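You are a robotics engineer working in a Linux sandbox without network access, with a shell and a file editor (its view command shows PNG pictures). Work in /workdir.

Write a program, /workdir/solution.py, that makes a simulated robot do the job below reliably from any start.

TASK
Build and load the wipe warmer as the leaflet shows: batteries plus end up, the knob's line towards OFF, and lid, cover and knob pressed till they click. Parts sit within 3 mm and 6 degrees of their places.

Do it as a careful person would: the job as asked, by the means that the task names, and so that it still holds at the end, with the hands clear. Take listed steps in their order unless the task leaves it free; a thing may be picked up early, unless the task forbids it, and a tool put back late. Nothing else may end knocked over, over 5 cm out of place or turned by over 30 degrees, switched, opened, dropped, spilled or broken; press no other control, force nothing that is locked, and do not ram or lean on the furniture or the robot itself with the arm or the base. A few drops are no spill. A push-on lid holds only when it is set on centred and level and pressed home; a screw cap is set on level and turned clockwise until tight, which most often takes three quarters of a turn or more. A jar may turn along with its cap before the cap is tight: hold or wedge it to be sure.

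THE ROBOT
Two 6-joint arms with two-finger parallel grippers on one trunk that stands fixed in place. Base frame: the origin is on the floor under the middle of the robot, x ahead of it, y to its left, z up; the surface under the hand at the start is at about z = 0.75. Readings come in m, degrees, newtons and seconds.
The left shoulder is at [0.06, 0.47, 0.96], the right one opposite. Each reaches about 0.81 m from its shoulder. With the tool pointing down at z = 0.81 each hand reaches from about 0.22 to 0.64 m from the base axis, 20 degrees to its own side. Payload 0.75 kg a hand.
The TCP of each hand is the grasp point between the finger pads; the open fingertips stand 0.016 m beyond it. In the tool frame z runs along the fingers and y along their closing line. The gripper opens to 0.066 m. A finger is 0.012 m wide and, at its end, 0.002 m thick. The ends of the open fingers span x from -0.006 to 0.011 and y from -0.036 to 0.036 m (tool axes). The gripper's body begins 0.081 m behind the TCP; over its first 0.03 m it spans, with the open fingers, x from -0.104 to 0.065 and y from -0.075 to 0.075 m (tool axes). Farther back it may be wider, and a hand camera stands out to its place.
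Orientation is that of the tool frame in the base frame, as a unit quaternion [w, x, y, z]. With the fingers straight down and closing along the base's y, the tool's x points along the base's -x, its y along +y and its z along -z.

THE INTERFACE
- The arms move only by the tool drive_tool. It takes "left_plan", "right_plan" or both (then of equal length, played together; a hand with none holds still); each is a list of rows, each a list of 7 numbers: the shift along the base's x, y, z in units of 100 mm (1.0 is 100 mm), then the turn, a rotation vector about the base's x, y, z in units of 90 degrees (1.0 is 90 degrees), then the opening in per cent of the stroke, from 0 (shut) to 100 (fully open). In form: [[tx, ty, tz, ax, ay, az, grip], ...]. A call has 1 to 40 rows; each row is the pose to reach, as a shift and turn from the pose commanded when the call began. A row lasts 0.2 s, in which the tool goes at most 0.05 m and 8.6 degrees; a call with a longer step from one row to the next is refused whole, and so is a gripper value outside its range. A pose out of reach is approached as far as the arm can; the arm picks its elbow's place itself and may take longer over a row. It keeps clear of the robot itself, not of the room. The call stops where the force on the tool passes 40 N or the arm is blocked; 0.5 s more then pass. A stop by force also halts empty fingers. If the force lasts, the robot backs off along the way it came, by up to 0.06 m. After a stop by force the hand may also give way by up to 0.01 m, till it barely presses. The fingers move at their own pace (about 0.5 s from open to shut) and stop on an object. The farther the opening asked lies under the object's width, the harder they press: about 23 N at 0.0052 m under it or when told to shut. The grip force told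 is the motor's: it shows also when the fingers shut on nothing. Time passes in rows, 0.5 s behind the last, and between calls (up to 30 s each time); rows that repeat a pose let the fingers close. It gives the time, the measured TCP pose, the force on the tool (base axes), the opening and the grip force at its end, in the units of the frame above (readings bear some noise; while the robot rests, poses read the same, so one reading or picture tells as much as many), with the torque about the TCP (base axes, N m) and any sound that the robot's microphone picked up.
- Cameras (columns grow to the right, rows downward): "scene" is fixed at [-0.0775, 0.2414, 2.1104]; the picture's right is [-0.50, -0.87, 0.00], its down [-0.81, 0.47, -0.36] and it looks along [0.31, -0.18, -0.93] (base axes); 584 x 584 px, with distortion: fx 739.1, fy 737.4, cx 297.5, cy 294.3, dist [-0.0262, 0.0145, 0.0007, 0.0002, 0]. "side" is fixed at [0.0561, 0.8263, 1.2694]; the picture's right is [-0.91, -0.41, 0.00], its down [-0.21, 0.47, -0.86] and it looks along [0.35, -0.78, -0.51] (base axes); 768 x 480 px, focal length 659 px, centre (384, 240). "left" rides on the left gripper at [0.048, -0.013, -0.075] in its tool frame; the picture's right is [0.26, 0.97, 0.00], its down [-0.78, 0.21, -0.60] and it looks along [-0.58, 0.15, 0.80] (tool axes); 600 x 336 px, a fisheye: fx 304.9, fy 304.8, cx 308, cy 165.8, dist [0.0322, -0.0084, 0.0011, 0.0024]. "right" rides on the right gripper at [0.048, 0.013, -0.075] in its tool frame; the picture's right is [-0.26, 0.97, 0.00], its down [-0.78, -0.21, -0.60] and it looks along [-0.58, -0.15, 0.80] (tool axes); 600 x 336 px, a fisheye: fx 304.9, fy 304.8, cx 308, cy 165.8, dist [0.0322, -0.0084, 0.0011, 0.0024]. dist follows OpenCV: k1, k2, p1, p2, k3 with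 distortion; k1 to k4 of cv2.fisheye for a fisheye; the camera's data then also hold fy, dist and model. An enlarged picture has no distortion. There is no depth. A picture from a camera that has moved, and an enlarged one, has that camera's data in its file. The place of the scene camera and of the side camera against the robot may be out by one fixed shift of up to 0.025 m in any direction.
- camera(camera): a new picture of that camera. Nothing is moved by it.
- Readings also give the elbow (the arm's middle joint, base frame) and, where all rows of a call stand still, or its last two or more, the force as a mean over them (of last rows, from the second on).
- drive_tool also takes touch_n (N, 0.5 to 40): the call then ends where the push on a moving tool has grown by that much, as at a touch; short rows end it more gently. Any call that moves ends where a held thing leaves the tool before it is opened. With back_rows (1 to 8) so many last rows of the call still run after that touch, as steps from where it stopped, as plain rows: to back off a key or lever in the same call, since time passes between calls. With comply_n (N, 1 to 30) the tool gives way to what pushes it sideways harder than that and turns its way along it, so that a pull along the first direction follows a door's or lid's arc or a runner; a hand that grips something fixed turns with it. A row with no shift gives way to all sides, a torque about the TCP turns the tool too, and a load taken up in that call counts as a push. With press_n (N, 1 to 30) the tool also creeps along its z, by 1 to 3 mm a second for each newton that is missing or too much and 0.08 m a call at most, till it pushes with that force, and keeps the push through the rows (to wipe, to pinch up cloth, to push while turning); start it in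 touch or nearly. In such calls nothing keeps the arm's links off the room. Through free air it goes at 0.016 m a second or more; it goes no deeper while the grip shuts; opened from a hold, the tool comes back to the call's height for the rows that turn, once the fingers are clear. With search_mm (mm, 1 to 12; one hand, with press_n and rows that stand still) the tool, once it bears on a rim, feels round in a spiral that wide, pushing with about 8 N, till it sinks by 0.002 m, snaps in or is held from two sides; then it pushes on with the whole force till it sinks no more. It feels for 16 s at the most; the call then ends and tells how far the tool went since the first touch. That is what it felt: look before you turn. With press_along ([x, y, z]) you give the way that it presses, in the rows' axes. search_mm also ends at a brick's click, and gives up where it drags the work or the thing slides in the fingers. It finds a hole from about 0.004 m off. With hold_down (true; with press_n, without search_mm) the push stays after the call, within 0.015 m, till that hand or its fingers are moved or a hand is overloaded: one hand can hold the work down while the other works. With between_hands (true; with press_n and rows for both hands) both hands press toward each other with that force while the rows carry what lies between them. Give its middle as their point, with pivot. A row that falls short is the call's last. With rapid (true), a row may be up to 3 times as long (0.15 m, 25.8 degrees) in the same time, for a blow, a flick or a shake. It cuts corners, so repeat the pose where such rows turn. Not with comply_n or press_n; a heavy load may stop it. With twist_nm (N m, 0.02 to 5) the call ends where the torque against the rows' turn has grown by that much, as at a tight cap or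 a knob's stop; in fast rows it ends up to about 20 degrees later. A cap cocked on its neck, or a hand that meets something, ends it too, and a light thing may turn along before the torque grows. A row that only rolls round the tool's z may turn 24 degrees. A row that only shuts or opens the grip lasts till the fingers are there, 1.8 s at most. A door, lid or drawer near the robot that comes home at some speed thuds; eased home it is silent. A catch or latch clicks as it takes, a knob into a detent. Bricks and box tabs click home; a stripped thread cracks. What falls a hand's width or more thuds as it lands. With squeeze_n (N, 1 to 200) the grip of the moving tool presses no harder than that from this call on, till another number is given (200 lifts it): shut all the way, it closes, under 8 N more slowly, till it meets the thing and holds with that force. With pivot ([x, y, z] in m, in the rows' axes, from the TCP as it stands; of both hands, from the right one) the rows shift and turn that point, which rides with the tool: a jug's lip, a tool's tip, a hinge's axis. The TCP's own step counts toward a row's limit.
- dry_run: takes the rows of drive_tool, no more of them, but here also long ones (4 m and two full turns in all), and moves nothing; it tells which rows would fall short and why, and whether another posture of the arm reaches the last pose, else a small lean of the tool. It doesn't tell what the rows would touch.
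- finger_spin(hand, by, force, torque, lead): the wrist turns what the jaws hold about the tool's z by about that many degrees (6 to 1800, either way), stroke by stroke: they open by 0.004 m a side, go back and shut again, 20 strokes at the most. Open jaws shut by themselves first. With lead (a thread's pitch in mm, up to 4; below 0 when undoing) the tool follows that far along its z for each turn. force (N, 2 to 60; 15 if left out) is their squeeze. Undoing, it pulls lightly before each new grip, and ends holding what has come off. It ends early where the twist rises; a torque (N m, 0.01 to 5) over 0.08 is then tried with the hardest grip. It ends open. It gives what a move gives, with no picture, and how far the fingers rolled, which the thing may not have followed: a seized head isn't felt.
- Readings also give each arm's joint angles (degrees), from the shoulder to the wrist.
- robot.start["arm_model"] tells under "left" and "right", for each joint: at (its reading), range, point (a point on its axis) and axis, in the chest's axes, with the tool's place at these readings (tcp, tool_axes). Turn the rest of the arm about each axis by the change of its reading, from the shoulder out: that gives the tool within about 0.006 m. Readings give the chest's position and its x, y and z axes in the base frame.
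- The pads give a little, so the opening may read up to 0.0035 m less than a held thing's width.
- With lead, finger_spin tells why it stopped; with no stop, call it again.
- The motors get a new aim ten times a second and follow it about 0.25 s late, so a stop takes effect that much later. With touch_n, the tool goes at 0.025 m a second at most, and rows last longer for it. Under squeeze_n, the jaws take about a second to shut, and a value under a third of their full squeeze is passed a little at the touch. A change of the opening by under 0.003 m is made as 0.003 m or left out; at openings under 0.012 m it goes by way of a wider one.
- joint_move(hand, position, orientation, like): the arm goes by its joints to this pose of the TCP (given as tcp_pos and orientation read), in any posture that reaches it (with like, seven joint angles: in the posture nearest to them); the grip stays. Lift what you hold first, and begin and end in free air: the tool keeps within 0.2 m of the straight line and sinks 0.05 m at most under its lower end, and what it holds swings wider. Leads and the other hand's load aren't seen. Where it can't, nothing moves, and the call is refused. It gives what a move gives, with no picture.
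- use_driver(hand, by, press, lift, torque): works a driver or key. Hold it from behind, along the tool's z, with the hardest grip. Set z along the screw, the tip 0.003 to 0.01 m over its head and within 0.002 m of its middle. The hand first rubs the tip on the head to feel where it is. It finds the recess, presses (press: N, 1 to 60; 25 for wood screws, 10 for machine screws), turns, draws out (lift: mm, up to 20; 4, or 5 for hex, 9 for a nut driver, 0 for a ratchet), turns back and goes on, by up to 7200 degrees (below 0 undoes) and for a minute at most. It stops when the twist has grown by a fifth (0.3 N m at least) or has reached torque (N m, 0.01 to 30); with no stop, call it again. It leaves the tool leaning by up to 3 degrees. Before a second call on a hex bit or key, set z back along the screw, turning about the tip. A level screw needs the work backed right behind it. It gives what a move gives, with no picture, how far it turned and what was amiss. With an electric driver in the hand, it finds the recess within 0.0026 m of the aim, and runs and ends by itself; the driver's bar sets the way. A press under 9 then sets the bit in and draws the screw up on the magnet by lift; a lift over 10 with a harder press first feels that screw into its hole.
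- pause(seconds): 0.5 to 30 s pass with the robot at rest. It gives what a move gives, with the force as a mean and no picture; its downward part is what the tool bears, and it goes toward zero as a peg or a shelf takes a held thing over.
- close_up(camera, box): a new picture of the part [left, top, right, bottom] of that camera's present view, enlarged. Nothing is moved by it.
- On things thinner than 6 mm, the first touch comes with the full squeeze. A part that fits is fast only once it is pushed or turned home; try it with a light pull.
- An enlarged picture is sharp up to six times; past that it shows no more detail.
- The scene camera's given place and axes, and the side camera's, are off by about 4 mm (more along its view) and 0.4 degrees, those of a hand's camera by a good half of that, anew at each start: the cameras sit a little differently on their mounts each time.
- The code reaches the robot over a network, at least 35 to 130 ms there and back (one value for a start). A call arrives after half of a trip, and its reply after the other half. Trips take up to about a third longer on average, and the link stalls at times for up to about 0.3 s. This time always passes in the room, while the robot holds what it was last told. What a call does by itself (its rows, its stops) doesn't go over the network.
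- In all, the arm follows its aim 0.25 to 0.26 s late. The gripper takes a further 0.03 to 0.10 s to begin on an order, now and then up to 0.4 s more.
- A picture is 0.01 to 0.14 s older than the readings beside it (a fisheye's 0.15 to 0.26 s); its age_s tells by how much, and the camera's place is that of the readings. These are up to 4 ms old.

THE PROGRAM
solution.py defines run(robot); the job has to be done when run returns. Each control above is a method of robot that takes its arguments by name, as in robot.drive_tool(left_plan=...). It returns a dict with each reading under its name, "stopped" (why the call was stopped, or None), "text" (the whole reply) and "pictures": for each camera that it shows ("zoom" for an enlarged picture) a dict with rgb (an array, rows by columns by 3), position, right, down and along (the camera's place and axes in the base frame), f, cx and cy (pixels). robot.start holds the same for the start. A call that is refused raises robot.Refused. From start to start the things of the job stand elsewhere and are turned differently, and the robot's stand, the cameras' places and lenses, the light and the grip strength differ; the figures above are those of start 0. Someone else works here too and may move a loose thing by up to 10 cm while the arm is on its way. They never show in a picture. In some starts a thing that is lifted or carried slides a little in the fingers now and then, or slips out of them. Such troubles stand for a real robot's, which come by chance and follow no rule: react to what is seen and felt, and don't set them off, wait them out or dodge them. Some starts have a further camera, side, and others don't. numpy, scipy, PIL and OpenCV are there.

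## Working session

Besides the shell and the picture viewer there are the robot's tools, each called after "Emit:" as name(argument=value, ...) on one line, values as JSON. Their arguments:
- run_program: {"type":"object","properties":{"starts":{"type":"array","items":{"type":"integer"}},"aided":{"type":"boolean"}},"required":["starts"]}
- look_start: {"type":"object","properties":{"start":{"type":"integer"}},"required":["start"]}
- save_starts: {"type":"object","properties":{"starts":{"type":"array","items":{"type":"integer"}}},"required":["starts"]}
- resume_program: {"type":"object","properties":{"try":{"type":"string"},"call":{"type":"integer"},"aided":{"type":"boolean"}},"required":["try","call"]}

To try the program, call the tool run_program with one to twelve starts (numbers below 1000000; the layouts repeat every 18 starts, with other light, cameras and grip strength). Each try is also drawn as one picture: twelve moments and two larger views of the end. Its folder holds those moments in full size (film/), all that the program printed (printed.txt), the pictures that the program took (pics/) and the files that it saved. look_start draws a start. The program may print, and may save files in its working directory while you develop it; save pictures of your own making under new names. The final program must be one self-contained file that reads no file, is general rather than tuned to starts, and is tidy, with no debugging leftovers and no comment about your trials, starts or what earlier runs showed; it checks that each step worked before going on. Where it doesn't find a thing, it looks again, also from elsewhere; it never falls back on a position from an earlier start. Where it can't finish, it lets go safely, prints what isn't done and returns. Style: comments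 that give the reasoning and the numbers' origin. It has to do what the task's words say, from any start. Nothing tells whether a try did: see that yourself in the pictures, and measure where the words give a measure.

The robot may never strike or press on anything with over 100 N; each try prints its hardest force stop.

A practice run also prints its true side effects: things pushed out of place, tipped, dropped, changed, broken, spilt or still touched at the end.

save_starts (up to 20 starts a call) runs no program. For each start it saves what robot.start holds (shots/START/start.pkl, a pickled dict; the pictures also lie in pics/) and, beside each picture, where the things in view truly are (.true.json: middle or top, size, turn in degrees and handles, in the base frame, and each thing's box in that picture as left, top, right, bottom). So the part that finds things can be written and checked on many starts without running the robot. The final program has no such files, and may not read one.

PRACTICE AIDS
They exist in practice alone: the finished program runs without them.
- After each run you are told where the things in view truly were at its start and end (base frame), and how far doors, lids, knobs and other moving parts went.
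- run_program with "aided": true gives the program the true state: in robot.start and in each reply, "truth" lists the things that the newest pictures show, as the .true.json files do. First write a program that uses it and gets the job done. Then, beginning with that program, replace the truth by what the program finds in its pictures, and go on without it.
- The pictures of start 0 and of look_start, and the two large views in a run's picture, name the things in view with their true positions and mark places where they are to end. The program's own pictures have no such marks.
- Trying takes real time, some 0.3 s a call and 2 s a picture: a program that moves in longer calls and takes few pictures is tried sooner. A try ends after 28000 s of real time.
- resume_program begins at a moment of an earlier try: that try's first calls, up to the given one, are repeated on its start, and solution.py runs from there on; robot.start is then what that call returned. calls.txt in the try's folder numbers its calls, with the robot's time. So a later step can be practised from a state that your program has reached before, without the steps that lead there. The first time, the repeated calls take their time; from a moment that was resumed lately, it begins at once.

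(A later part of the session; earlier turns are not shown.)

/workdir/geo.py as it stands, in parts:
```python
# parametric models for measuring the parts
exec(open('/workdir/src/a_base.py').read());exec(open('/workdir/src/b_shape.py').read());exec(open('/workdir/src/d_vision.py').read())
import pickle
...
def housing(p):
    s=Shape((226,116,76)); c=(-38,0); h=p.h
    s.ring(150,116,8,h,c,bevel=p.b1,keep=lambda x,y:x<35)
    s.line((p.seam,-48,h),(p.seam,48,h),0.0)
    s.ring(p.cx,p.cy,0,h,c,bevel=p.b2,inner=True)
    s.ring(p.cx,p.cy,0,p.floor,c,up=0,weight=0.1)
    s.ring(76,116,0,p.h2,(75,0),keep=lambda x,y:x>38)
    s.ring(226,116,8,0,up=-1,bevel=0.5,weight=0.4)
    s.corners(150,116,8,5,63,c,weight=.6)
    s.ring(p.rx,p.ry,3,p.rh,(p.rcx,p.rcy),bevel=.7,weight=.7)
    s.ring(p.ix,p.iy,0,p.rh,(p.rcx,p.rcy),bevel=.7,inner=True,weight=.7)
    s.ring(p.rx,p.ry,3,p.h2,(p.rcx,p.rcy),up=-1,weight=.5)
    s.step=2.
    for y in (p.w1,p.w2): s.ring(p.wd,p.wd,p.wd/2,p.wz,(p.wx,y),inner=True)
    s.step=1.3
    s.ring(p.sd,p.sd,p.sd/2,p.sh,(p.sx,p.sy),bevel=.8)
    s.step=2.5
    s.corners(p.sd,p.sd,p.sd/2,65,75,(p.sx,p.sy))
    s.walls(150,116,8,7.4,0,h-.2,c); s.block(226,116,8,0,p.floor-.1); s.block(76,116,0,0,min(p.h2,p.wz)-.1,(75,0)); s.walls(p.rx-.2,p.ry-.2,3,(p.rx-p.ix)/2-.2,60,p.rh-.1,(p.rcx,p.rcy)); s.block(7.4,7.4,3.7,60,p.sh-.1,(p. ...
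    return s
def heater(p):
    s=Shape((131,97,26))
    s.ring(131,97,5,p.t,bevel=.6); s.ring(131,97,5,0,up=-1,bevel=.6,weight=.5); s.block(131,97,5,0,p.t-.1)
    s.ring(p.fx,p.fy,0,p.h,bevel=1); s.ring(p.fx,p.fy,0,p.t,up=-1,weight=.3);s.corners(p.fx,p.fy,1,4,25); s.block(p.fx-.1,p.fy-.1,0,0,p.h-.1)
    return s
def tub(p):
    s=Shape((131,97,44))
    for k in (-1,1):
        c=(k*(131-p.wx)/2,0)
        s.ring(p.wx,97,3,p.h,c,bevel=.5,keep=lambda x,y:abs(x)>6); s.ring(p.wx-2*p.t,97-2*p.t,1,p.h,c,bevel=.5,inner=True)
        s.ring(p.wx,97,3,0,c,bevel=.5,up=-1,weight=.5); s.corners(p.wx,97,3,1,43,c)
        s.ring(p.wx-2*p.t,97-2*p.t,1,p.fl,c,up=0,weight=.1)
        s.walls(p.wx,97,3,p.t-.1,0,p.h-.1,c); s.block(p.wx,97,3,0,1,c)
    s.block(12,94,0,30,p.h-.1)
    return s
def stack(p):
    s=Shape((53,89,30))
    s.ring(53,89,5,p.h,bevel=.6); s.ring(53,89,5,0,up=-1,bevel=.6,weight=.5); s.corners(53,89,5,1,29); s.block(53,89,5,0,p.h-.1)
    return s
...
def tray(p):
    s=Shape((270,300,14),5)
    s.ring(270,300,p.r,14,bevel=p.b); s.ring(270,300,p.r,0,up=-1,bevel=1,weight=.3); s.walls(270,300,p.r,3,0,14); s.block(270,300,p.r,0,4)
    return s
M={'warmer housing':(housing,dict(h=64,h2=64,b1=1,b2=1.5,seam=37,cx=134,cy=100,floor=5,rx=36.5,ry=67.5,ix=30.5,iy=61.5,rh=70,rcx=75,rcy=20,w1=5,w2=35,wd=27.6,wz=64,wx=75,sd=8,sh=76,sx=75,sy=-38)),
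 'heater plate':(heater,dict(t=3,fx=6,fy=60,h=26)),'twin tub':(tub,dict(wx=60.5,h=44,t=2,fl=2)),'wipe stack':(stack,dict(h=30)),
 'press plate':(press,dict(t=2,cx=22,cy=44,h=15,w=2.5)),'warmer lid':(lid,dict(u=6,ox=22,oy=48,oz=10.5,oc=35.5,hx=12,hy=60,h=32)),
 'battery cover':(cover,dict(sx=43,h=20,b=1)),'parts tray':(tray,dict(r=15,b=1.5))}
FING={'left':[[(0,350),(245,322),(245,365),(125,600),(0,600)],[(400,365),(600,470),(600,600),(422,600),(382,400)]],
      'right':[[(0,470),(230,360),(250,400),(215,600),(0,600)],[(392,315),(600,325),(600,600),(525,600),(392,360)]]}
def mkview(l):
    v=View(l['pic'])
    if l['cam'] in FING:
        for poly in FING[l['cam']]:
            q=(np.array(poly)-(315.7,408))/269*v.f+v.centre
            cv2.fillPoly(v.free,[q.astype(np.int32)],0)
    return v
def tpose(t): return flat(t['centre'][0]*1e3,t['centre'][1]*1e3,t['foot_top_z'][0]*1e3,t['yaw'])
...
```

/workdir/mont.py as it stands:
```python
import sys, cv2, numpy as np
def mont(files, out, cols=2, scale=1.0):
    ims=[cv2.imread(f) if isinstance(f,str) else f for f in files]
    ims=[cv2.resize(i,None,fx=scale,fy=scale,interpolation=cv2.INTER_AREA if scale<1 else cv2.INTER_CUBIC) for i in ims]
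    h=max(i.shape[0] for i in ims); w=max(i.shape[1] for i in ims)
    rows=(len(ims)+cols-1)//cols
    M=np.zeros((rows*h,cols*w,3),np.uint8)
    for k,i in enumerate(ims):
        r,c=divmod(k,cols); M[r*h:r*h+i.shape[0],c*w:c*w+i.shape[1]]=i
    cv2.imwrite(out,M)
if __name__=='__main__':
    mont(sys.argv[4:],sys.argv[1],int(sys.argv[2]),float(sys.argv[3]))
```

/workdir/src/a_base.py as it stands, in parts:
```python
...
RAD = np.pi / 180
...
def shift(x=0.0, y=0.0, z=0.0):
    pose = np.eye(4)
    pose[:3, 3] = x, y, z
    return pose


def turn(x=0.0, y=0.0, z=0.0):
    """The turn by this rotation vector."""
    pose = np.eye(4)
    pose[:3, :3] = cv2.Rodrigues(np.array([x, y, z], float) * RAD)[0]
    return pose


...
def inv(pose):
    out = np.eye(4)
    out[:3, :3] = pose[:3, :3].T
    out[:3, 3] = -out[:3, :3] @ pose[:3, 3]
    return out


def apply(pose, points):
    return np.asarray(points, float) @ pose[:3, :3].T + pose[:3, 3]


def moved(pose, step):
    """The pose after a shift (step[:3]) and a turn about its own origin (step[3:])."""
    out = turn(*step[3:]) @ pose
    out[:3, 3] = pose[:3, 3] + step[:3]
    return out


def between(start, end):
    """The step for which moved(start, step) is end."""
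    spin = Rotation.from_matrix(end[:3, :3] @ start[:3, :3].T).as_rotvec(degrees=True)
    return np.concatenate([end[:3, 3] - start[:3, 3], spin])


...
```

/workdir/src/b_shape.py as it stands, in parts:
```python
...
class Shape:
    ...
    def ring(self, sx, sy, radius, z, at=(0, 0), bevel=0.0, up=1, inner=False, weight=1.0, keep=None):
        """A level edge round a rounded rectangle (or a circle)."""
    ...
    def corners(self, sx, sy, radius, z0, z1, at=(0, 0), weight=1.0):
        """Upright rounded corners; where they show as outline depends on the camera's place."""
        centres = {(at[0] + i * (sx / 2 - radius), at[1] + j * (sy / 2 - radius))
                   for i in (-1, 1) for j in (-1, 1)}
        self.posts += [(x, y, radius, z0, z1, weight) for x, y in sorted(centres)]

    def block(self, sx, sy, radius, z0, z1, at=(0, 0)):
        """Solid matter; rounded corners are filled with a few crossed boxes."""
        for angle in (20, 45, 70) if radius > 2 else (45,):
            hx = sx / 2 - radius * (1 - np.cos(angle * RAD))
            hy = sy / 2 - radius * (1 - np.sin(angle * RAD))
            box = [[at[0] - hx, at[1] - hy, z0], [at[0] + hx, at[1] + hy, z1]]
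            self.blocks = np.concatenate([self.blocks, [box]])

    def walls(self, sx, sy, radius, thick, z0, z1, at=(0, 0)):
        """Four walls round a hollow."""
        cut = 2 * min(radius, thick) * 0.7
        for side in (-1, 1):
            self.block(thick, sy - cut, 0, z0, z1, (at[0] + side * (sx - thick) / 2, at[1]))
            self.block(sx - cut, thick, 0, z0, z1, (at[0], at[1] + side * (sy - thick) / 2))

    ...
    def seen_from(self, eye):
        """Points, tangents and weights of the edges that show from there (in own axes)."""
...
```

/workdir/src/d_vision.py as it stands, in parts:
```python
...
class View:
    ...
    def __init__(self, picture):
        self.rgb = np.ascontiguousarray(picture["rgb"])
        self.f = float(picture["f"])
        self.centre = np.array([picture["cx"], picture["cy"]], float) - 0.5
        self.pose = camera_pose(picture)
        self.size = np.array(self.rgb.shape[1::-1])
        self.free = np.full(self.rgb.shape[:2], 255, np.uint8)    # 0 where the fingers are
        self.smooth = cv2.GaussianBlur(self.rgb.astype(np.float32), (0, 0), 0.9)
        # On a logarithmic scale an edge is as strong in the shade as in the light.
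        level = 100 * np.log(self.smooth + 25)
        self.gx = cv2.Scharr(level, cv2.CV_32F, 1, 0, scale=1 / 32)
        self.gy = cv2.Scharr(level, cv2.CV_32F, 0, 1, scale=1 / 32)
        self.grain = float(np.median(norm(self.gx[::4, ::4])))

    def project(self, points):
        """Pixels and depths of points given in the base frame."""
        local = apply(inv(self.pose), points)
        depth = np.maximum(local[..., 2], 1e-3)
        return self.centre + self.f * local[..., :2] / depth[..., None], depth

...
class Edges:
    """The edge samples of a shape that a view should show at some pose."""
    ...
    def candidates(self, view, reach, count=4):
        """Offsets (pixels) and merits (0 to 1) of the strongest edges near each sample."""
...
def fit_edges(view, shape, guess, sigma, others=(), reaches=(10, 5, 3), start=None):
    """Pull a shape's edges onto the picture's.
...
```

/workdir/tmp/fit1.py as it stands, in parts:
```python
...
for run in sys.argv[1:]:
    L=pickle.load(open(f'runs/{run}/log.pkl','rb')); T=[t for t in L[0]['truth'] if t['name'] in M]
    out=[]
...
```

```bash
cd /workdir; sed -i "s/for t in L\[0\]\['truth'\] if/for t in pickle.load(open('truth18.pkl','rb'))[int(run.split('start')[1])%18] if/" tmp/fit1.py
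export OMP_NUM_THREADS=1; (python3 tmp/fit1.py 005_start2 & python3 tmp/fit1.py 005_start5 005_start10; wait)
cat > tmp/ba.py <<'EOF'
import sys; sys.path.insert(0,'.')
from geo import *
from mont import mont
from scipy.spatial import cKDTree
D=[]
for run in ('004_start0','005_start2','005_start5','005_start10'):
    L=pickle.load(open(f'runs/{run}/log.pkl','rb'))
    for o in pickle.load(open(f'runs/{run}/fits.pkl','rb')):
        if o['score']>0.55 and o['support']>30: D.append((o,L[o['i']]))
for name in sys.argv[1:]:
    fn,P=M[name]; P=dict(P); keys=[k for k in P if k not in('seam',) and not (name=='warmer housing' and k=='h')]
    obs=[[o['pose'],mkview(l),o] for o,l in D if o['name']==name][:90]
    for it in range(4):
        s0=fn(NS(**P)); sk=[fn(NS(**{**P,k:P[k]+.03})) for k in keys]
        H=np.eye(len(keys))*.5; b=np.zeros(len(keys)); rs=[]
        for ob in obs:
            pose,v,o=ob
            pose=ob[0]=fit_edges(v,s0,pose,[5,5,5,1,1,1] if o['cam'] in FING else [5,5,2,.05,.05,1],reaches=(6,3)).pose
            e=Edges(v,s0,pose); off,mer=e.candidates(v,6); wd=2.0 if it<2 else 1.2
            pull=mer*np.exp(-.5*(off/wd)**2); tot=pull.sum(1); r=(pull*off).sum(1)/np.maximum(tot,1e-9); w=e.weight*tot/(tot+.25)
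            pts=apply(pose,e.own); px,dep=v.project(pts)
            slope=np.column_stack([e.across*v.f,-((px-v.centre)*e.across).sum(1)])/dep[:,None]@v.pose[:3,:3].T
            J=np.hstack([slope,np.cross(pts-pose[:3,3],slope)*RAD])
            eye=apply(inv(pose),v.pose[:3,3]); K=[]
            for s in sk:
                q=s.seen_from(eye)[0]; d,ix=cKDTree(q).query(e.own); dv=(q[ix]-e.own)*(d<.06)[:,None]/.03
                K.append(((dv@pose[:3,:3].T)*slope).sum(1))
            K=np.array(K).T
            A=J.T@(w[:,None]*J)+np.diag(1/np.array([9,9,9,3,3,3] if o['cam'] in FING else [9,9,9,.3,.3,1])**2.); B=J.T@(w[:,None]*K)
            H+=K.T@(w[:,None]*K)-B.T@np.linalg.solve(A,B); b+=K.T@(w*r)-B.T@np.linalg.solve(A,J.T@(w*r)); rs.append(np.sqrt((w*r*r).sum()/w.sum()))
        d=np.linalg.solve(H,b)
        for k,x in zip(keys,d): P[k]+=x*1.3
    print(name,len(obs),'rms %.2f'%np.mean(rs),' '.join('%s=%.2f'%(k,P[k]) for k in keys))
EOF
python3 tmp/ba.py 'warmer housing' & python3 tmp/ba.py 'heater plate' 'twin tub' 'wipe stack' 'press plate' 'warmer lid' 'battery cover' 'parts tray'; wait
```

```text
005_start2 2sho:0.90 3str:0.94 4str:0.93 5lho:0.82 13lho:0.86 14lho:0.84 15lho:0.81 16lho:0.81 17lho:0.88 18lho:0.82 19lho:0.80 20lho:0.87 21lho:0.78 22lho:0.83 23lho:0.83 24lho:0.77 25lho:0.79 26ltr:0.96 27ltr:0.92 28ltr:0.88 29ltr:0.97 30ltr:0.88 31ltr:0.93 32rho:0.85 40rho:0.85 41rho:0.85 42rho:0.85 43rho:0.85 44rho:0.85 45rho:0.85 46rho:0.86 47rho:0.85 48rho:0.85 49rho:0.85 50rho:0.83 51rho:0.79 52rho:0.79 53rtr:1.00 54rtr:0.95 55rtr:1.00 56rtr:1.00 57rtr:0.96 58rtr:1.00
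005_start5 2sho:0.87 3str:0.86 4str:0.95 5lho:0.85 13lho:0.85 14lho:0.86 15lho:0.86 16lho:0.86 17lho:0.87 18lho:0.91 19lho:0.90 20lho:0.85 21lho:0.84 22lho:0.84 23lho:0.84 24lho:0.84 25lho:0.83 26ltr:0.96 27ltr:0.96 28ltr:0.90 29ltr:0.94 30ltr:0.79 31ltr:0.96 32rho:0.87 40rho:0.86 41rho:0.85 42rho:0.81 43rho:0.80 44rho:0.81 45rho:0.83 46rho:0.93 47rho:0.94 48rho:0.83 49rho:0.87 50rho:0.80 51rho:0.83 52rho:0.83 53rtr:0.99 54rtr:0.93 55rtr:0.87 56rtr:1.00 57rtr:0.97 58rtr:0.96
005_start10 2sho:0.88 3str:0.98 4str:0.92 5lho:0.88 13lho:0.85 14lho:0.86 15lho:0.84 16lho:0.85 17lho:0.85 18lho:0.81 19lho:0.86 20lho:0.85 21lho:0.81 22lho:0.86 23lho:0.85 24lho:0.87 25lho:0.74 26ltr:0.89 27ltr:0.94 28ltr:0.84 29ltr:0.98 30ltr:0.89 31ltr:0.92 32rho:0.84 40rho:0.84 41rho:0.84 42rho:0.83 43rho:0.83 44rho:0.83 45rho:0.83 46rho:0.84 47rho:0.84 48rho:0.84 49rho:0.81 50rho:0.83 51rho:0.84 52rho:0.84 53rtr:0.92 54rtr:0.87 55rtr:0.99 56rtr:0.99 57rtr:0.92 58rtr:0.99
heater plate 6 rms 0.41 t=1.01 fx=4.87 fy=59.82 h=22.51
twin tub 6 rms 0.61 wx=60.71 h=43.81 t=2.25 fl=2.15
wipe stack 11 rms 0.41 h=28.94
press plate 12 rms 0.43 t=0.13 cx=21.80 cy=43.46 h=11.97 w=3.13
warmer lid 6 rms 0.44 u=8.71 ox=21.80 oy=47.80 oz=11.70 oc=35.01 hx=12.02 hy=60.46 h=30.36
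battery cover 6 rms 0.45 sx=42.98 h=19.08 b=0.04
parts tray 44 rms 0.39 r=13.57 b=-1.24
warmer housing 90 rms 0.56 h2=65.49 b1=-1.16 b2=3.86 cx=131.22 cy=98.32 floor=12.57 rx=36.02 ry=66.54 ix=29.36 iy=60.50 rh=70.86 rcx=74.87 rcy=20.12 w1=5.11 w2=35.06 wd=26.73 wz=65.21 wx=74.99 sd=7.53 sh=77.40 sx=74.89 sy=-35.66
```

```bash
cd /workdir; python3 - <<'EOF'
s=open('src/d_vision.py').read()
s=s.replace('''        self.smooth = cv2.GaussianBlur(self.rgb.astype(np.float32), (0, 0), 0.9)
        # On a logarithmic scale an edge is as strong in the shade as in the light.
        level = 100 * np.log(self.smooth + 25)
''','''        import os; g=float(os.environ.get('G',1))
        self.smooth = cv2.GaussianBlur(128*(self.rgb.astype(np.float32)/128)**g, (0, 0), 0.9)
        level = self.smooth
''')
open('src/d_vision.py','w').write(s)
EOF
export OMP_NUM_THREADS=1; (G=1 python3 tmp/ba.py 'warmer housing' 'heater plate' 'twin tub' 'wipe stack' 'press plate' 'warmer lid' 'battery cover' 'parts tray' > tmp/o1 &  G=1.6 python3 tmp/ba.py 'warmer housing' 'heater plate' 'twin tub' 'wipe stack' 'press plate' 'warmer lid' 'battery cover' 'parts tray' >tmp/o2; wait); cat tmp/o1; echo; cat tmp/o2
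```

```text
warmer housing 90 rms 0.53 h2=64.66 b1=-0.27 b2=3.86 cx=131.84 cy=98.62 floor=11.63 rx=35.82 ry=66.49 ix=29.55 iy=60.89 rh=70.17 rcx=74.93 rcy=20.18 w1=5.13 w2=35.07 wd=26.86 wz=64.49 wx=75.04 sd=7.51 sh=76.76 sx=75.05 sy=-35.86
heater plate 6 rms 0.41 t=1.01 fx=4.90 fy=60.01 h=22.52
twin tub 6 rms 0.56 wx=60.68 h=43.89 t=2.18 fl=2.24
wipe stack 11 rms 0.45 h=28.86
press plate 12 rms 0.41 t=0.12 cx=21.80 cy=43.84 h=11.94 w=3.00
warmer lid 6 rms 0.45 u=8.81 ox=21.61 oy=47.72 oz=11.83 oc=35.13 hx=12.01 hy=60.12 h=31.20
battery cover 6 rms 0.45 sx=42.88 h=19.13 b=0.14
parts tray 44 rms 0.39 r=12.85 b=-1.97

warmer housing 90 rms 0.52 h2=63.62 b1=0.82 b2=3.48 cx=132.30 cy=98.87 floor=10.27 rx=35.70 ry=66.42 ix=29.62 iy=61.07 rh=69.26 rcx=74.93 rcy=20.23 w1=5.14 w2=35.07 wd=26.90 wz=63.47 wx=75.07 sd=7.50 sh=75.87 sx=75.09 sy=-35.88
heater plate 6 rms 0.42 t=1.01 fx=4.89 fy=60.10 h=22.47
twin tub 6 rms 0.54 wx=60.64 h=43.93 t=2.14 fl=2.76
wipe stack 11 rms 0.42 h=28.62
press plate 12 rms 0.41 t=0.13 cx=21.77 cy=43.86 h=11.97 w=2.90
warmer lid 6 rms 0.49 u=8.81 ox=21.53 oy=47.74 oz=11.90 oc=35.15 hx=11.91 hy=60.47 h=30.92
battery cover 6 rms 0.50 sx=42.42 h=19.29 b=0.05
parts tray 44 rms 0.40 r=12.75 b=-2.33
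```

```bash
cd /workdir; cat > tmp/ov.py <<'EOF'
import sys; sys.path.insert(0,'.')
from geo import *
from mont import mont
run='004_start0'
L=pickle.load(open(f'runs/{run}/log.pkl','rb')); F={o['i']:o for o in pickle.load(open(f'runs/{run}/fits.pkl','rb'))}
ims=[]
for i in map(int,sys.argv[1:]):
    ims.append(L[i]['pic']['rgb'][...,::-1])
mont(ims,'tmp/a.png',3,.88)
EOF
python3 tmp/ov.py 32 34 36 42 46 50
```

```text
(no output)
```

View /workdir/tmp/a.png

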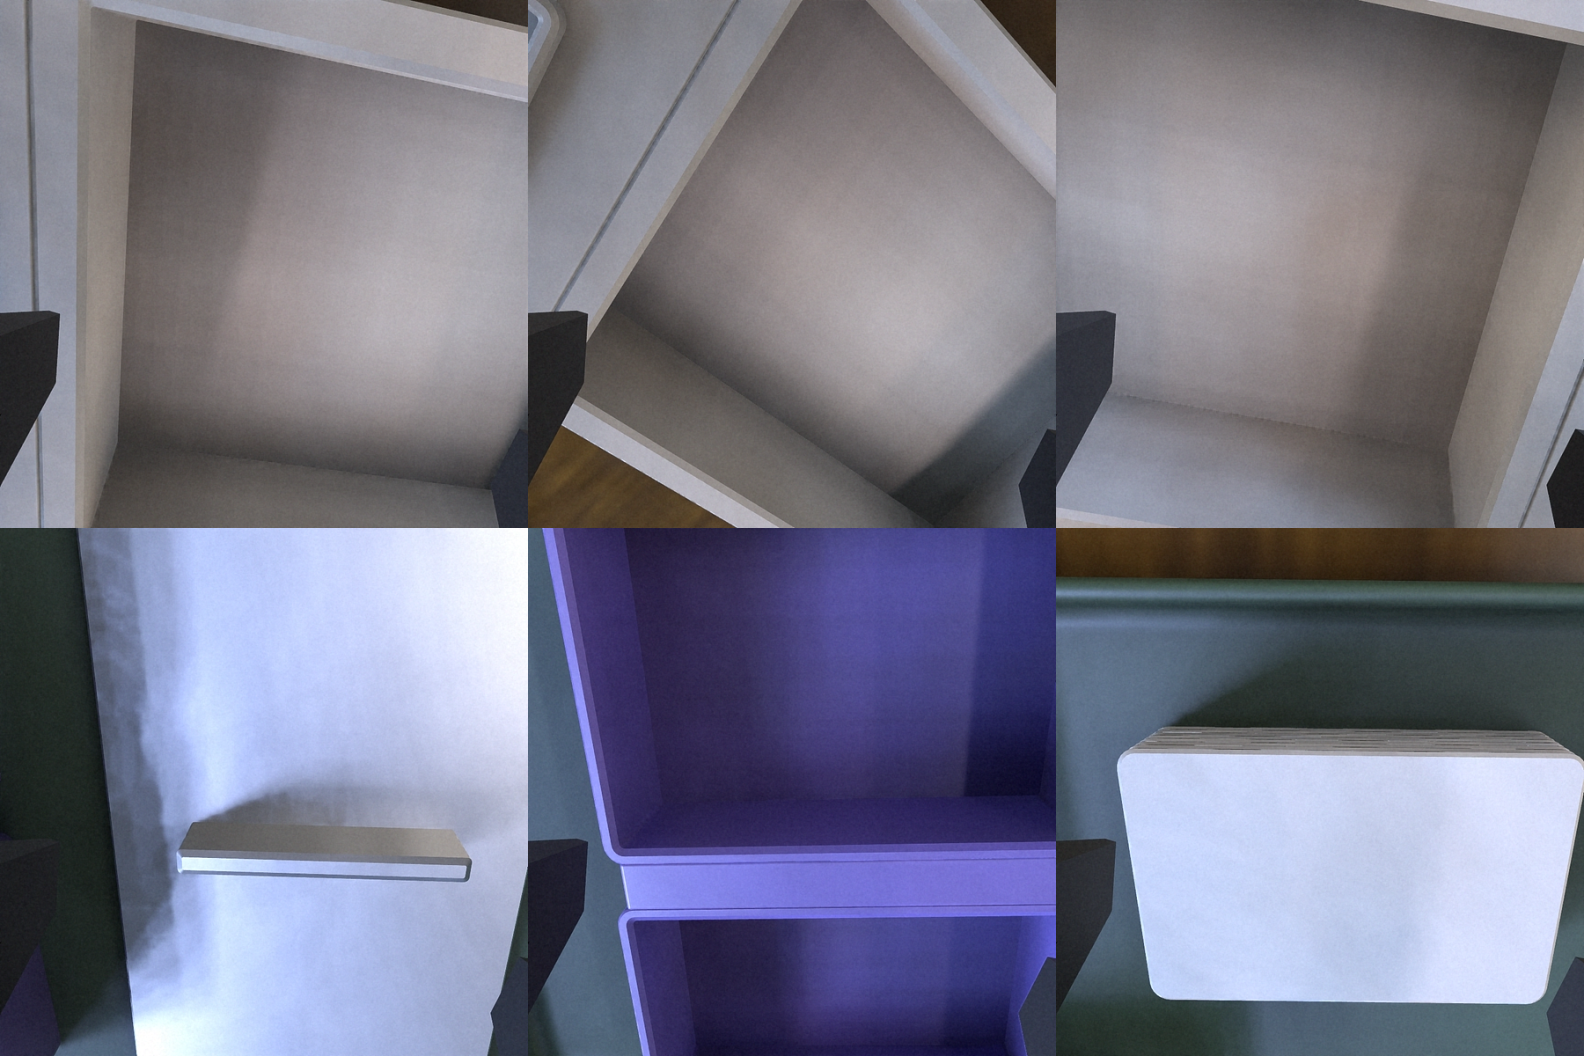

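```bash
cd /workdir; python3 - <<'EOF'
s=open('geo.py').read()
s=s.replace("s.ring(150,116,8,h,c,bevel=p.b1,keep","s.ring(150,116,p.r,h,c,keep")
s=s.replace("s.ring(p.cx,p.cy,0,h,c,bevel=p.b2,inner=True)","s.ring(p.cx,p.cy,0,p.cz,c,inner=True); s.ring(p.cx+2*p.cw,p.cy+2*p.cw,0,h,c,up=0,weight=.5)")
s=s.replace("s.walls(150,116,8,7.4,0,h-.2,c)","s.walls(150,116,8,7.6,0,p.cz-.1,c); s.walls(150,116,8,5.5,0,h-.1,c)")
s=s.replace("b1=1,b2=1.5,","r=8,cz=62,cw=1.5,").replace("floor=5,","floor=10,").replace("rx=36.5,ry=67.5,ix=30.5,iy=61.5","rx=36,ry=67,ix=30,iy=61").replace("wd=27.6","wd=27").replace("sy=-38","sy=-36")
s=s.replace("s.ring(p.wx,97,3,p.h,c,bevel=.5,keep=lambda x,y:abs(x)>6); s.ring(p.wx-2*p.t,97-2*p.t,1,p.h,c,bevel=.5,inner=True)","s.ring(p.wx,97,3,p.h,c,keep=lambda x,y:abs(x)>6); s.ring(p.wx-2*p.t,97-2*p.t,1,p.cz,c,inner=True); s.ring(p.wx-2*p.t2,97-2*p.t2,1,p.h,c,up=0,weight=.5)").replace("p.t-.1,0,p.h-.1,c","p.t-.1,0,p.cz-.1,c").replace("h=44,t=2,fl=2","h=44,t=2.5,t2=1.3,cz=42.5,fl=2.5")
s=s.replace("s.ring(53,89,5,p.h,bevel=.6); s.ring(53,89,5,0,up=-1,bevel=.6,weight=.5); s.corners(53,89,5,1,29); s.block(53,89,5,0,p.h-.1)","s.ring(p.sx,p.sy,p.r,30); s.ring(53,89,p.r,0,up=-1,weight=.5); s.corners(53,89,p.r,1,29); s.block(p.sx-.1,p.sy-.1,p.r,0,29.9)").replace("dict(h=30)","dict(sx=53,sy=89,r=4)")
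s=s.replace("s.ring(270,300,p.r,14,bevel=p.b)","s.ring(270,300,p.r,p.z)").replace("dict(r=15,b=1.5)","dict(r=14,z=13,i=1)").replace("s.ring(270,300,p.r,0,up=-1,bevel=1,weight=.3); s.walls(270,300,p.r,3,0,14); s.block(270,300,p.r,0,4)","s.ring(270-2*p.i,300-2*p.i,p.r,0,up=-1,weight=.3); s.walls(269.9,299.9,p.r,3,p.z-2,p.z-.1); s.block(269.9-2*p.i,299.9-2*p.i,p.r,0,11)")
s=s.replace("s.ring(131,97,5,p.t,bevel=.6); s.ring(131,97,5,0,up=-1,bevel=.6,weight=.5); s.block(131,97,5,0,p.t-.1)","s.ring(131,97,p.r,4,bevel=p.b); s.block(131,97,p.r,0,3.9)").replace("dict(t=3,fx=6","dict(r=4,b=.6,t=4,fx=5")
open('geo.py','w').write(s)
s=open('tmp/ba.py').read().replace("wd=2.0 if it<2 else 1.2","wd=1.3 if it<2 else 0.8").replace('range(4)','range(6)')
open('tmp/ba.py','w').write(s)
EOF
export OMP_NUM_THREADS=1; (python3 tmp/ba.py 'warmer housing' & python3 tmp/ba.py 'heater plate' 'twin tub' 'wipe stack' 'parts tray'; wait)
```

```text
heater plate 6 rms 0.32 r=3.97 b=0.07 t=4.65 fx=4.98 fy=60.61 h=25.84
twin tub 6 rms 0.41 wx=60.79 h=43.80 t=2.86 t2=1.68 cz=42.59 fl=3.85
wipe stack 11 rms 0.38 sx=52.74 sy=89.22 r=3.90
parts tray 44 rms 0.38 r=13.76 z=15.36 i=2.32
warmer housing 90 rms 0.38 h2=64.18 r=9.20 cz=63.15 cw=1.71 cx=132.48 cy=98.62 floor=12.22 rx=36.14 ry=66.61 ix=29.50 iy=60.76 rh=69.96 rcx=74.93 rcy=20.14 w1=5.11 w2=35.04 wd=26.83 wz=64.06 wx=75.03 sd=7.95 sh=75.86 sx=74.85 sy=-35.69
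```

```bash
cd /workdir
cat > tmp/cal.py <<'EOF'
import sys; sys.path.insert(0,'.')
from geo import *
from scipy.optimize import least_squares
np.set_printoptions(precision=2,suppress=True,linewidth=200)
M['warmer housing'][1].update(r=9,cz=62.8,cw=1.6,cx=132.7,cy=98.8,floor=11,ry=66.6,ix=29.6,iy=60.8,sy=-35.8)
M['parts tray'][1].update(z=14,i=2)
def frames(q,sg):
    T=shift(60,470*sg,960); out=[]
    for k,(ax,d) in enumerate([(2,(0,0,0)),(1,(0,0,0)),(1,(59.55,0,300)),(2,(0,0,300)),(1,(0,0,0)),(2,(0,0,0))]):
        v=[0,0,0]; v[ax]=q[k]; T=T@shift(*d)@turn(*v); out.append(T)
    out.append(T@shift(0,0,199.75)); return out
AX=[2,1,1,2,1,2]
def readq(st,h):
    a=np.array(st[h+'_joint angles'])[[0,1,3,4,5,6]]
    return a*([-1,1,1,-1,1,-1] if h=='left' else 1)
def tool(st,h):
    q=st[h+'_orientation']; T=np.eye(4); T[:3,:3]=Rotation.from_quat([q[1],q[2],q[3],q[0]]).as_matrix(); T[:3,3]=np.array(st[h+'_tcp_pos'])*1e3; return T
def jac(F): return np.array([np.r_[np.cross(F[k][:3,AX[k]],F[6][:3,3]-F[k][:3,3])*RAD,F[k][:3,AX[k]]] for k in range(6)]).T
def grav(F):
    ms=[(1,(20,0,226),.79),(2,(0,0,105),.32),(3,(0,0,-49),.41),(4,(0,0,47),.12),(5,(-15,0,100),.6)]
    t=np.zeros(6)
    for j,c,m in ms:
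        p=apply(F[j],c)
        for k in range(j+1): t[k]+=F[k][:3,AX[k]]@np.cross(p-F[k][:3,3],[0,0,-9.81*m])/1e3
    return t
def load(run):
    import os
    fn=f'runs/{run}/cal.pkl'
    if os.path.exists(fn): return pickle.load(open(fn,'rb'))
    L=pickle.load(open(f'runs/{run}/log.pkl','rb')); D=[]
    for o in pickle.load(open(f'runs/{run}/fits.pkl','rb')):
        h=o['cam']
        if h not in FING or o['same'] or o['name'] not in('warmer housing','parts tray'): continue
        l=L[o['i']]; v=mkview(l); s=M[o['name']][0](NS(**M[o['name']][1]))
        f=fit_edges(v,s,o['pose'],[9,9,9,3,3,3],reaches=(4,3,3))
        D.append(dict(h=h,q=readq(l['state'],h),tool=tool(l['state'],h),cam=v.pose,pose=f.pose,info=f.information,t=tpose(o['t']),name=o['name'],F=l['state'][h+'_wrist_force']))
    pickle.dump(D,open(fn,'wb')); return D
if __name__=='__main__':
  for run in ('005_start5','005_start2','005_start10'):
    D=load(run)
    for h in ('left','right'):
        sg=1 if h=='left' else -1
        d=[x for x in D if x['h']==h]
        e=np.array([between(frames(x['q'],sg)[6],x['tool']) for x in d]); print(run,h,'fk err',e.mean(0),e.std(0))
        if run=='005_start5':
          for x in d[:14]:
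            true=x['t']@inv(x['pose'])@x['tool']; F=frames(x['q'],sg)
            print(x['q'].round(0),between(x['tool'],true))
EOF
python3 tmp/cal.py
```

```text
005_start5 left fk err [ 0.15  0.1  -0.01 -0.02 -0.04  0.06] [0.26 0.26 0.31 0.04 0.06 0.05]
[-44.  61.  15.   1. 105. -43.] [ -0.36 -10.45   5.22   1.51  -4.02  -1.59]
[-44.  61.  14.   1. 106. -43.] [-1.12 -9.27 -0.62  2.27 -3.2  -1.59]
[-44.  61.  14.   1. 106. -43.] [-1.11 -9.3  -0.73  2.25 -3.21 -1.59]
[-44.  62.  13.   1. 106. -43.] [-1.27 -8.88 -1.88  2.25 -3.09 -1.47]
[-44.  62.  13.   1. 106. -43.] [-1.13 -9.12 -0.98  2.04 -3.26 -1.44]
[-44.  62.  12.   1. 106. -43.] [-1.06 -9.51 -0.76  2.08 -3.25 -1.42]
[-44.  63.  12.   1. 105. -46.] [ -0.23 -10.15   0.88   1.9   -3.49  -1.53]
[-45.  63.  12.   1. 105. -48.] [-0.99 -9.56 -0.39  2.11 -3.24 -1.49]
[-45.  63.  12.   1. 105. -48.] [-1.05 -9.03 -0.58  2.05 -3.27 -1.47]
[-46.  63.  13.   1. 105. -49.] [-1.17 -8.99 -0.71  1.95 -3.33 -1.49]
[-46.  64.  12.   1. 105. -48.] [-1.43 -9.   -0.23  1.95 -3.33 -1.49]
[-46.  63.  13.   1. 104. -47.] [-1.39 -8.85 -0.95  1.89 -3.37 -1.51]
[-46.  64.  12.   1. 104. -43.] [-1.88 -8.9  -0.82  1.81 -3.4  -1.5 ]
[-46.  64.  12.   0. 104. -42.] [-1.68 -8.74 -1.17  1.83 -3.4  -1.54]
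005_start5 right fk err [ 0.05  0.02  0.02  0.01 -0.05 -0.04] [0.18 0.24 0.3  0.05 0.06 0.06]
[49. 52. 40. -1. 89. 48.] [ 3.97 -0.45 -5.85 -0.7  -1.76 -5.24]
[ 45.  62.  18.  -1. 101.  45.] [ 3.81 -0.61 -5.78 -0.89 -1.59 -5.72]
[ 45.  62.  16.  -1. 102.  45.] [ 3.36 -0.67 -6.05 -0.87 -1.46 -5.67]
[ 47.  55.  24.  -0. 103.  46.] [ 4.45  0.73 -5.72 -0.6  -1.75 -5.63]
[ 47.  59.  14.   0. 108.  46.] [ 4.2   0.26 -5.81 -0.84 -1.12 -5.73]
[ 47.  60.  13.   0. 107.  46.] [ 4.33  0.13 -5.81 -1.   -1.02 -5.83]
[ 47.  60.  13.   0. 108.  46.] [ 4.26  0.38 -5.97 -1.02 -1.11 -5.83]
[ 41.  65.  16.  -2. 100. 101.] [ 0.91 -2.17 -5.47 -0.91 -1.61 -5.68]
[ 41.  65.  16.  -2. 100. 101.] [ 0.91 -2.17 -5.49 -0.91 -1.61 -5.68]
[44. 54. 41.  1. 88. 44.] [ 3.47 -0.58 -6.06 -1.28 -1.5  -5.22]
[46. 51. 35.  2. 96. -5.] [ 4.03  1.56 -6.43 -1.24 -1.4  -5.49]
[ 45.  51.  45.   2.  84. -55.] [ 2.3   3.38 -6.12 -1.18 -1.38 -5.16]
[  43.   66.   17.    1.   99. -108.] [ 0.34  3.82 -7.1  -1.25 -1.78 -5.61]
[  43.   66.   16.    1.   99. -108.] [-0.25  3.22 -5.79 -1.36 -1.65 -5.6 ]
005_start2 left fk err [-0.02 -0.01 -0.06  0.   -0.    0.04] [0.16 0.29 0.31 0.06 0.05 0.07]
005_start2 right fk err [ 0.17  0.04  0.03  0.04 -0.07 -0.05] [0.16 0.18 0.26 0.05 0.05 0.07]
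005_start10 left fk err [-0.03  0.04 -0.08  0.02 -0.03  0.04] [0.29 0.23 0.22 0.05 0.07 0.06]
005_start10 right fk err [-0.18  0.2  -0.01  0.02 -0.03 -0.03] [0.23 0.19 0.3  0.06 0.04 0.04]
```

```bash
cd /workdir; cat > tmp/cal2.py <<'EOF'
import sys; sys.path[:0]=['.','tmp']
from cal import *
for run in ('004_start0','005_start5','005_start2','005_start10'):
    D=load(run)
    keys=sorted({tuple(x['t'][:2,3]) for x in D})
    for x in D: x['sg']=1 if x['h']=='left' else -1; x['g']=grav(frames(x['q'],x['sg'])); x['k']=keys.index(tuple(x['t'][:2,3])); x['F0']=frames(x['q'],x['sg'])[6]
    for mode in ('off','off+comp','off+comp+base'):
        sig=np.r_[[3]*6, np.array([1e-3,.3,.3,1,1,1e-3])*(1 if 'comp' in mode else 1e-3), [2,2,2,.3,.3,.3], np.array([3,3,3,1,1,1])*(1 if 'base' in mode else 1e-3)]
        S=np.r_[sig,sig,[.4,.4,.3]*len(keys)]
        def res(p,show=False):
            out=[];E=[]
            for x in D:
                a=p[:24] if x['h']=='left' else p[24:48]
                sh=shift(60,470*x['sg'],960)
                T=moved(sh,a[18:24])@inv(sh)@frames(x['q']+a[:6]+a[6:12]*x['g'],x['sg'])[6]
                C=T@moved(inv(x['F0'])@x['cam'],a[12:18])
                b=p[48+3*x['k']:][:3]; B=moved(x['t'],np.array([b[0],b[1],0,0,0,b[2]]))
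                pred=x['cam']@inv(C)@B
                e=between(x['pose'],pred)
                cov=np.linalg.inv(x['info']+1e-4*np.eye(6))+np.diag([.2,.2,.3,.1,.1,.1])**2*(1 if 'hous' in x['name'] else 16)
                out.append(np.linalg.cholesky(np.linalg.inv(cov)).T@e); E.append(e)
            if show: return np.array(E)
            return np.r_[np.concatenate(out),p/S]
        r=least_squares(res,np.zeros(len(S)),x_scale=S,loss='soft_l1',f_scale=2,max_nfev=8)
        E=res(r.x,True); hs=np.array(['hous' in x['name'] for x in D])
        print(run,mode,'cost %.0f'%r.cost,'hous',np.sqrt((E[hs]**2).mean(0)),'tray',np.median(abs(E[~hs]),0) if (~hs).any() else '')
        if mode=='off+comp':
            for a in (r.x[:24],r.x[24:48]): print('    off',a[:6],'comp',a[7:11],'cam',a[12:18])
            if run=='005_start2':
                for x,e in list(zip(D,E))[:20]: print('      ',x['q'].round(0),e)
EOF
python3 tmp/cal2.py
```

```text
004_start0 off cost 427 hous [1.28 1.7  0.72 1.13 1.03 0.16] tray 
004_start0 off+comp cost 535 hous [1.51 1.99 0.71 1.33 1.28 0.4 ] tray 
    off [-0.17 -0.23  0.01 -1.27  0.13 -0.64] comp [-0.02 -0.   -0.01 -0.01] cam [-0.14  0.02 -0.02 -0.   -0.01 -0.01]
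    off [ 0.04 -0.07 -0.22  0.37 -0.35  0.67] comp [-0.01 -0.01  0.01  0.01] cam [ 0.15  0.05  0.01 -0.01  0.01  0.01]
004_start0 off+comp+base cost 534 hous [1.5  2.02 0.61 1.32 1.25 0.44] tray 
005_start5 off cost 2191 hous [1.91 1.74 1.78 1.39 1.38 2.37] tray [1.59 3.61 3.72 1.08 0.67 2.22]
005_start5 off+comp cost 1710 hous [1.53 1.66 1.36 1.17 1.05 1.81] tray [2.53 3.61 3.91 0.89 0.49 1.56]
    off [-0.92  0.25 -0.31  1.89 -1.31  1.22] comp [ 0.03 -0.01 -0.01 -0.01] cam [-0.1  -0.12  0.02 -0.01 -0.02  0.01]
    off [-0.25  0.38 -0.09 -0.72 -0.76  2.62] comp [ 0.03 -0.01 -0.02 -0.  ] cam [-0.17 -0.05  0.04  0.01 -0.01  0.03]
005_start5 off+comp+base cost 1648 hous [1.48 1.66 1.37 1.06 0.97 1.78] tray [2.48 3.61 3.45 0.78 0.46 1.58]
005_start2 off cost 1284 hous [2.17 1.74 1.9  0.27 0.54 1.21] tray [1.51 1.46 3.25 0.83 0.39 0.41]
005_start2 off+comp cost 1169 hous [1.96 1.71 1.89 0.28 0.5  1.13] tray [1.51 1.66 3.15 0.85 0.37 0.37]
    off [ 0.23  0.05 -0.29 -0.74 -0.47 -0.79] comp [ 0.   -0.01 -0.01 -0.01] cam [-0.11 -0.06  0.01  0.01 -0.01 -0.01]
    off [-0.21  0.09  0.1  -0.15  0.14  0.18] comp [ 0.01  0.   -0.    0.  ] cam [ 0.01 -0.03  0.    0.   -0.    0.  ]
       [-42.  63.  14.   1. 104. -42.] [ 3.28 -4.64  4.1  -0.29  0.06  1.58]
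       [-47.  48.  37.   0.  96. -47.] [-0.3   0.61 -0.08  0.34  0.62  1.6 ]
       [-46.  45.  42.  -0.  92. -46.] [-0.27  0.18 -0.05  0.23  0.66  1.55]
       [-43.  53.  41.  -0.  85. -43.] [-0.38 -1.06  0.07  0.38  0.58  1.6 ]
       [-44.  64.  16.  -0.  99. -44.] [ 2.32 -3.25  2.52 -0.01  0.26  1.69]
       [-49.  45.  53.   0.  84. -49.] [-0.26  0.46 -0.16  0.21  0.47  1.53]
       [-46.  40.  63.   1.  77. -75.] [-0.69  2.48  0.52  0.9   0.84  1.67]
       [ -42.   40.   63.    1.   78. -102.] [ 0.46  3.32 -0.05 -0.07  0.39  1.56]
       [ -43.   58.   15.    2.  106. -137.] [-1.73  1.66  0.23 -0.6   0.56  1.64]
       [-44.  37.  70.  -2.  76. -44.] [ 0.86  1.12 -0.76  0.21  0.47  1.51]
       [-47.  38.  61.  -2.  82.   3.] [-1.91 -1.22 -0.39  0.14  0.35  1.57]
       [-41.  43.  47.  -1.  90.  59.] [-4.03 -2.78 -0.18  0.11  0.27  1.64]
       [-44.  52.  44.  -1.  85. 105.] [-6.97 -0.45 -0.29 -0.15  0.03  1.6 ]
       [-43.  49.  53.   2.  81.   8.] [-0.9  -3.06 -0.88  0.21  0.14  1.48]
       [ -8.  -1. 117.   1.  63.  -9.] [0.11 1.44 3.18 0.85 0.16 1.83]
       [ -8.   4. 115.  -0.  62.  -9.] [1.22 1.2  2.23 0.33 0.34 1.61]
       [ -9.  14. 109.   0.  58.  -9.] [-35.86  -5.86  -0.34  -1.61   1.46   0.42]
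       [ -9.  -2. 116.   1.  66. -59.] [-0.27  4.6   3.81 -0.36  0.42  1.83]
       [ -8.   1. 125.  -1.  55.  42.] [-2.95  0.77 -2.04 -1.36 -1.05  2.39]
       [-12.  10. 102.   0.  70. -11.] [-0.1   1.78  2.94 -1.23  0.13  1.66]
005_start2 off+comp+base cost 1194 hous [2.01 1.73 1.88 0.29 0.48 1.15] tray [1.52 1.6  3.09 0.87 0.33 0.38]
005_start10 off cost 893 hous [2.05 2.23 2.42 0.88 0.51 0.14] tray [2.23 1.24 3.45 0.86 0.94 0.27]
005_start10 off+comp cost 881 hous [2.03 2.19 2.4  0.87 0.5  0.13] tray [2.42 1.23 2.89 0.86 0.93 0.27]
    off [-0.17  0.15 -0.17  1.31  0.95 -0.56] comp [ 0.02 -0.    0.01  0.02] cam [ 0.28 -0.56 -0.06  0.04  0.02  0.  ]
    off [ 0.34  0.22 -0.03 -0.84 -0.44  1.26] comp [ 0.03 -0.   -0.01 -0.  ] cam [ 0.11 -0.03  0.05 -0.   -0.01  0.01]
005_start10 off+comp+base cost 866 hous [2.04 2.2  2.41 0.84 0.46 0.14] tray [2.45 1.16 2.43 0.86 0.86 0.28]
```

```bash
cd /workdir; python3 - <<'EOF'
s=open('tmp/cal2.py').read()
s=s.replace("        r=least_squares(res,np.zeros(len(S)),x_scale=S,loss='soft_l1',f_scale=2,max_nfev=8)\n","""        p=np.zeros(len(S)); n=6*len(D)
        for it in range(3):
            r0=res(p); J=np.array([(res(p+S*1e-3*e)-r0)/1e-3 for e in np.eye(len(S))]).T; d=0*p
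            for k in range(12):
                w=np.ones(len(r0))
                if k or it: w[:n]=np.repeat(1/(1+((r0+J@d)[:n].reshape(-1,6)**2).sum(1)/20),6)
                d=-np.linalg.solve(J.T@(w[:,None]*J),J.T@(w*r0))
            p+=d*S
        r=NS(x=p,cost=(20*np.log(1+(res(p)[:n].reshape(-1,6)**2).sum(1)/20)).sum()+((p/S)**2).sum())
""").replace("np.sqrt((E[hs]**2).mean(0))","np.median(abs(E[hs]),0)")
open('tmp/cal2.py','w').write(s)
EOF
python3 tmp/cal2.py
```

```text
004_start0 off cost 31 hous [0.08 0.1  0.08 0.1  0.06 0.05] tray 
004_start0 off+comp cost 30 hous [0.09 0.1  0.04 0.1  0.06 0.05] tray 
    off [ 1.16 -0.47  1.3  -3.79 -0.82  0.66] comp [-0.09  0.01 -0.09 -0.21] cam [-2.5   0.18  2.1   0.01  0.01  0.02]
    off [ 0.05 -1.23  0.58  0.28 -1.26  1.14] comp [ 0.06  0.13  0.15 -0.01] cam [ 0.87  0.13 -1.16 -0.1   0.16  0.02]
004_start0 off+comp+base cost 22 hous [0.04 0.08 0.04 0.09 0.04 0.05] tray 
005_start5 off cost 536 hous [0.21 0.26 0.19 0.1  0.12 0.04] tray [1.15 1.31 3.74 0.45 0.32 0.21]
005_start5 off+comp cost 496 hous [0.22 0.2  0.24 0.1  0.13 0.04] tray [1.18 1.06 2.12 0.39 0.44 0.21]
    off [-1.81 -4.12  2.69  4.04 -2.02  0.18] comp [ 0.37 -0.24 -0.17 -0.56] cam [ 0.91 -2.99 -1.21  0.08  0.24  0.05]
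    off [ 0.61 -0.02  0.94 -1.78 -0.67  5.54] comp [ 0.04 -0.25 -0.15  0.43] cam [-2.65 -1.42  1.86 -0.1   0.17  0.07]
005_start5 off+comp+base cost 457 hous [0.17 0.2  0.18 0.1  0.07 0.04] tray [1.15 1.03 1.65 0.35 0.34 0.17]
005_start2 off cost 548 hous [0.19 0.2  0.26 0.12 0.11 0.05] tray [1.81 1.57 3.37 0.7  0.26 0.08]
005_start2 off+comp cost 520 hous [0.19 0.19 0.26 0.12 0.1  0.05] tray [1.58 1.48 1.5  0.77 0.23 0.1 ]
    off [ 0.18 -1.02  0.45 -0.92 -0.83 -2.25] comp [ 0.07  0.09 -0.2  -0.23] cam [-3.98 -1.79 -1.23 -0.21  0.15  0.03]
    off [ 0.25 -2.54  0.65 -0.7  -0.12  0.75] comp [ 0.25  0.05 -0.11 -0.18] cam [-1.69 -0.75  1.22 -0.22 -0.02  0.02]
       [-42.  63.  14.   1. 104. -42.] [ 2.19 -2.34  4.14 -0.61 -0.39  0.04]
       [-47.  48.  37.   0.  96. -47.] [-0.13  0.46  0.21  0.02  0.19  0.04]
       [-46.  45.  42.  -0.  92. -46.] [-0.19  0.2   0.18 -0.06  0.21 -0.02]
       [-43.  53.  41.  -0.  85. -43.] [-0.62  0.11  0.17  0.08  0.08  0.02]
       [-44.  64.  16.  -0.  99. -44.] [ 1.78 -1.16  2.54 -0.33 -0.25  0.14]
       [-49.  45.  53.   0.  84. -49.] [-0.06 -0.55  0.16 -0.11  0.06 -0.06]
       [-46.  40.  63.   1.  77. -75.] [-1.15  0.03  0.56  0.75  0.34  0.07]
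       [ -42.   40.   63.    1.   78. -102.] [ 0.35 -0.   -0.33 -0.08 -0.1  -0.05]
       [ -43.   58.   15.    2.  106. -137.] [ 0.1  -0.22 -0.15 -0.47  0.07  0.13]
       [-44.  37.  70.  -2.  76. -44.] [-0.05 -0.04 -0.46 -0.1   0.08 -0.11]
       [-47.  38.  61.  -2.  82.   3.] [ 0.   -0.29 -0.26 -0.19  0.11 -0.04]
       [-41.  43.  47.  -1.  90.  59.] [ 0.06  0.11 -0.1  -0.06  0.19  0.06]
       [-44.  52.  44.  -1.  85. 105.] [-0.26 -0.02 -0.28 -0.15 -0.06 -0.  ]
       [-43.  49.  53.   2.  81.   8.] [ 0.28 -0.05 -0.51 -0.12 -0.03 -0.11]
       [ -8.  -1. 117.   1.  63.  -9.] [0.25 1.36 2.58 0.83 0.07 0.16]
       [ -8.   4. 115.  -0.  62.  -9.] [ 1.5   1.35  1.45  0.27  0.22 -0.07]
       [ -9.  14. 109.   0.  58.  -9.] [-35.45  -4.71  -1.55  -1.66   1.32  -1.27]
       [ -9.  -2. 116.   1.  66. -59.] [ 0.45  1.61  3.23 -0.21  0.24  0.17]
       [ -8.   1. 125.  -1.  55.  42.] [-1.17  2.19 -3.17 -1.48 -0.87  0.69]
       [-12.  10. 102.   0.  70. -11.] [ 1.03  2.72  2.25 -1.32 -0.04  0.  ]
005_start2 off+comp+base cost 476 hous [0.15 0.2  0.29 0.12 0.1  0.04] tray [1.1  0.96 1.47 0.71 0.28 0.13]
005_start10 off cost 521 hous [0.15 0.23 0.22 0.11 0.03 0.04] tray [0.83 0.74 2.9  1.06 0.5  0.13]
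005_start10 off+comp cost 502 hous [0.16 0.18 0.17 0.11 0.03 0.03] tray [0.99 0.76 2.16 1.   0.32 0.13]
    off [-0.39  1.53 -0.69  2.01  1.6  -0.79] comp [-0.05 -0.1  -0.48 -0.42] cam [ 1.42 -2.14 -3.89  0.19  0.21  0.03]
    off [ 0.43 -1.32  0.36 -1.05 -1.    1.42] comp [ 0.17  0.09 -0.27  0.27] cam [ 2.7  -0.55 -0.48 -0.32 -0.28  0.04]
005_start10 off+comp+base cost 446 hous [0.05 0.18 0.16 0.1  0.03 0.03] tray [0.79 0.59 1.7  0.81 0.5  0.16]
```

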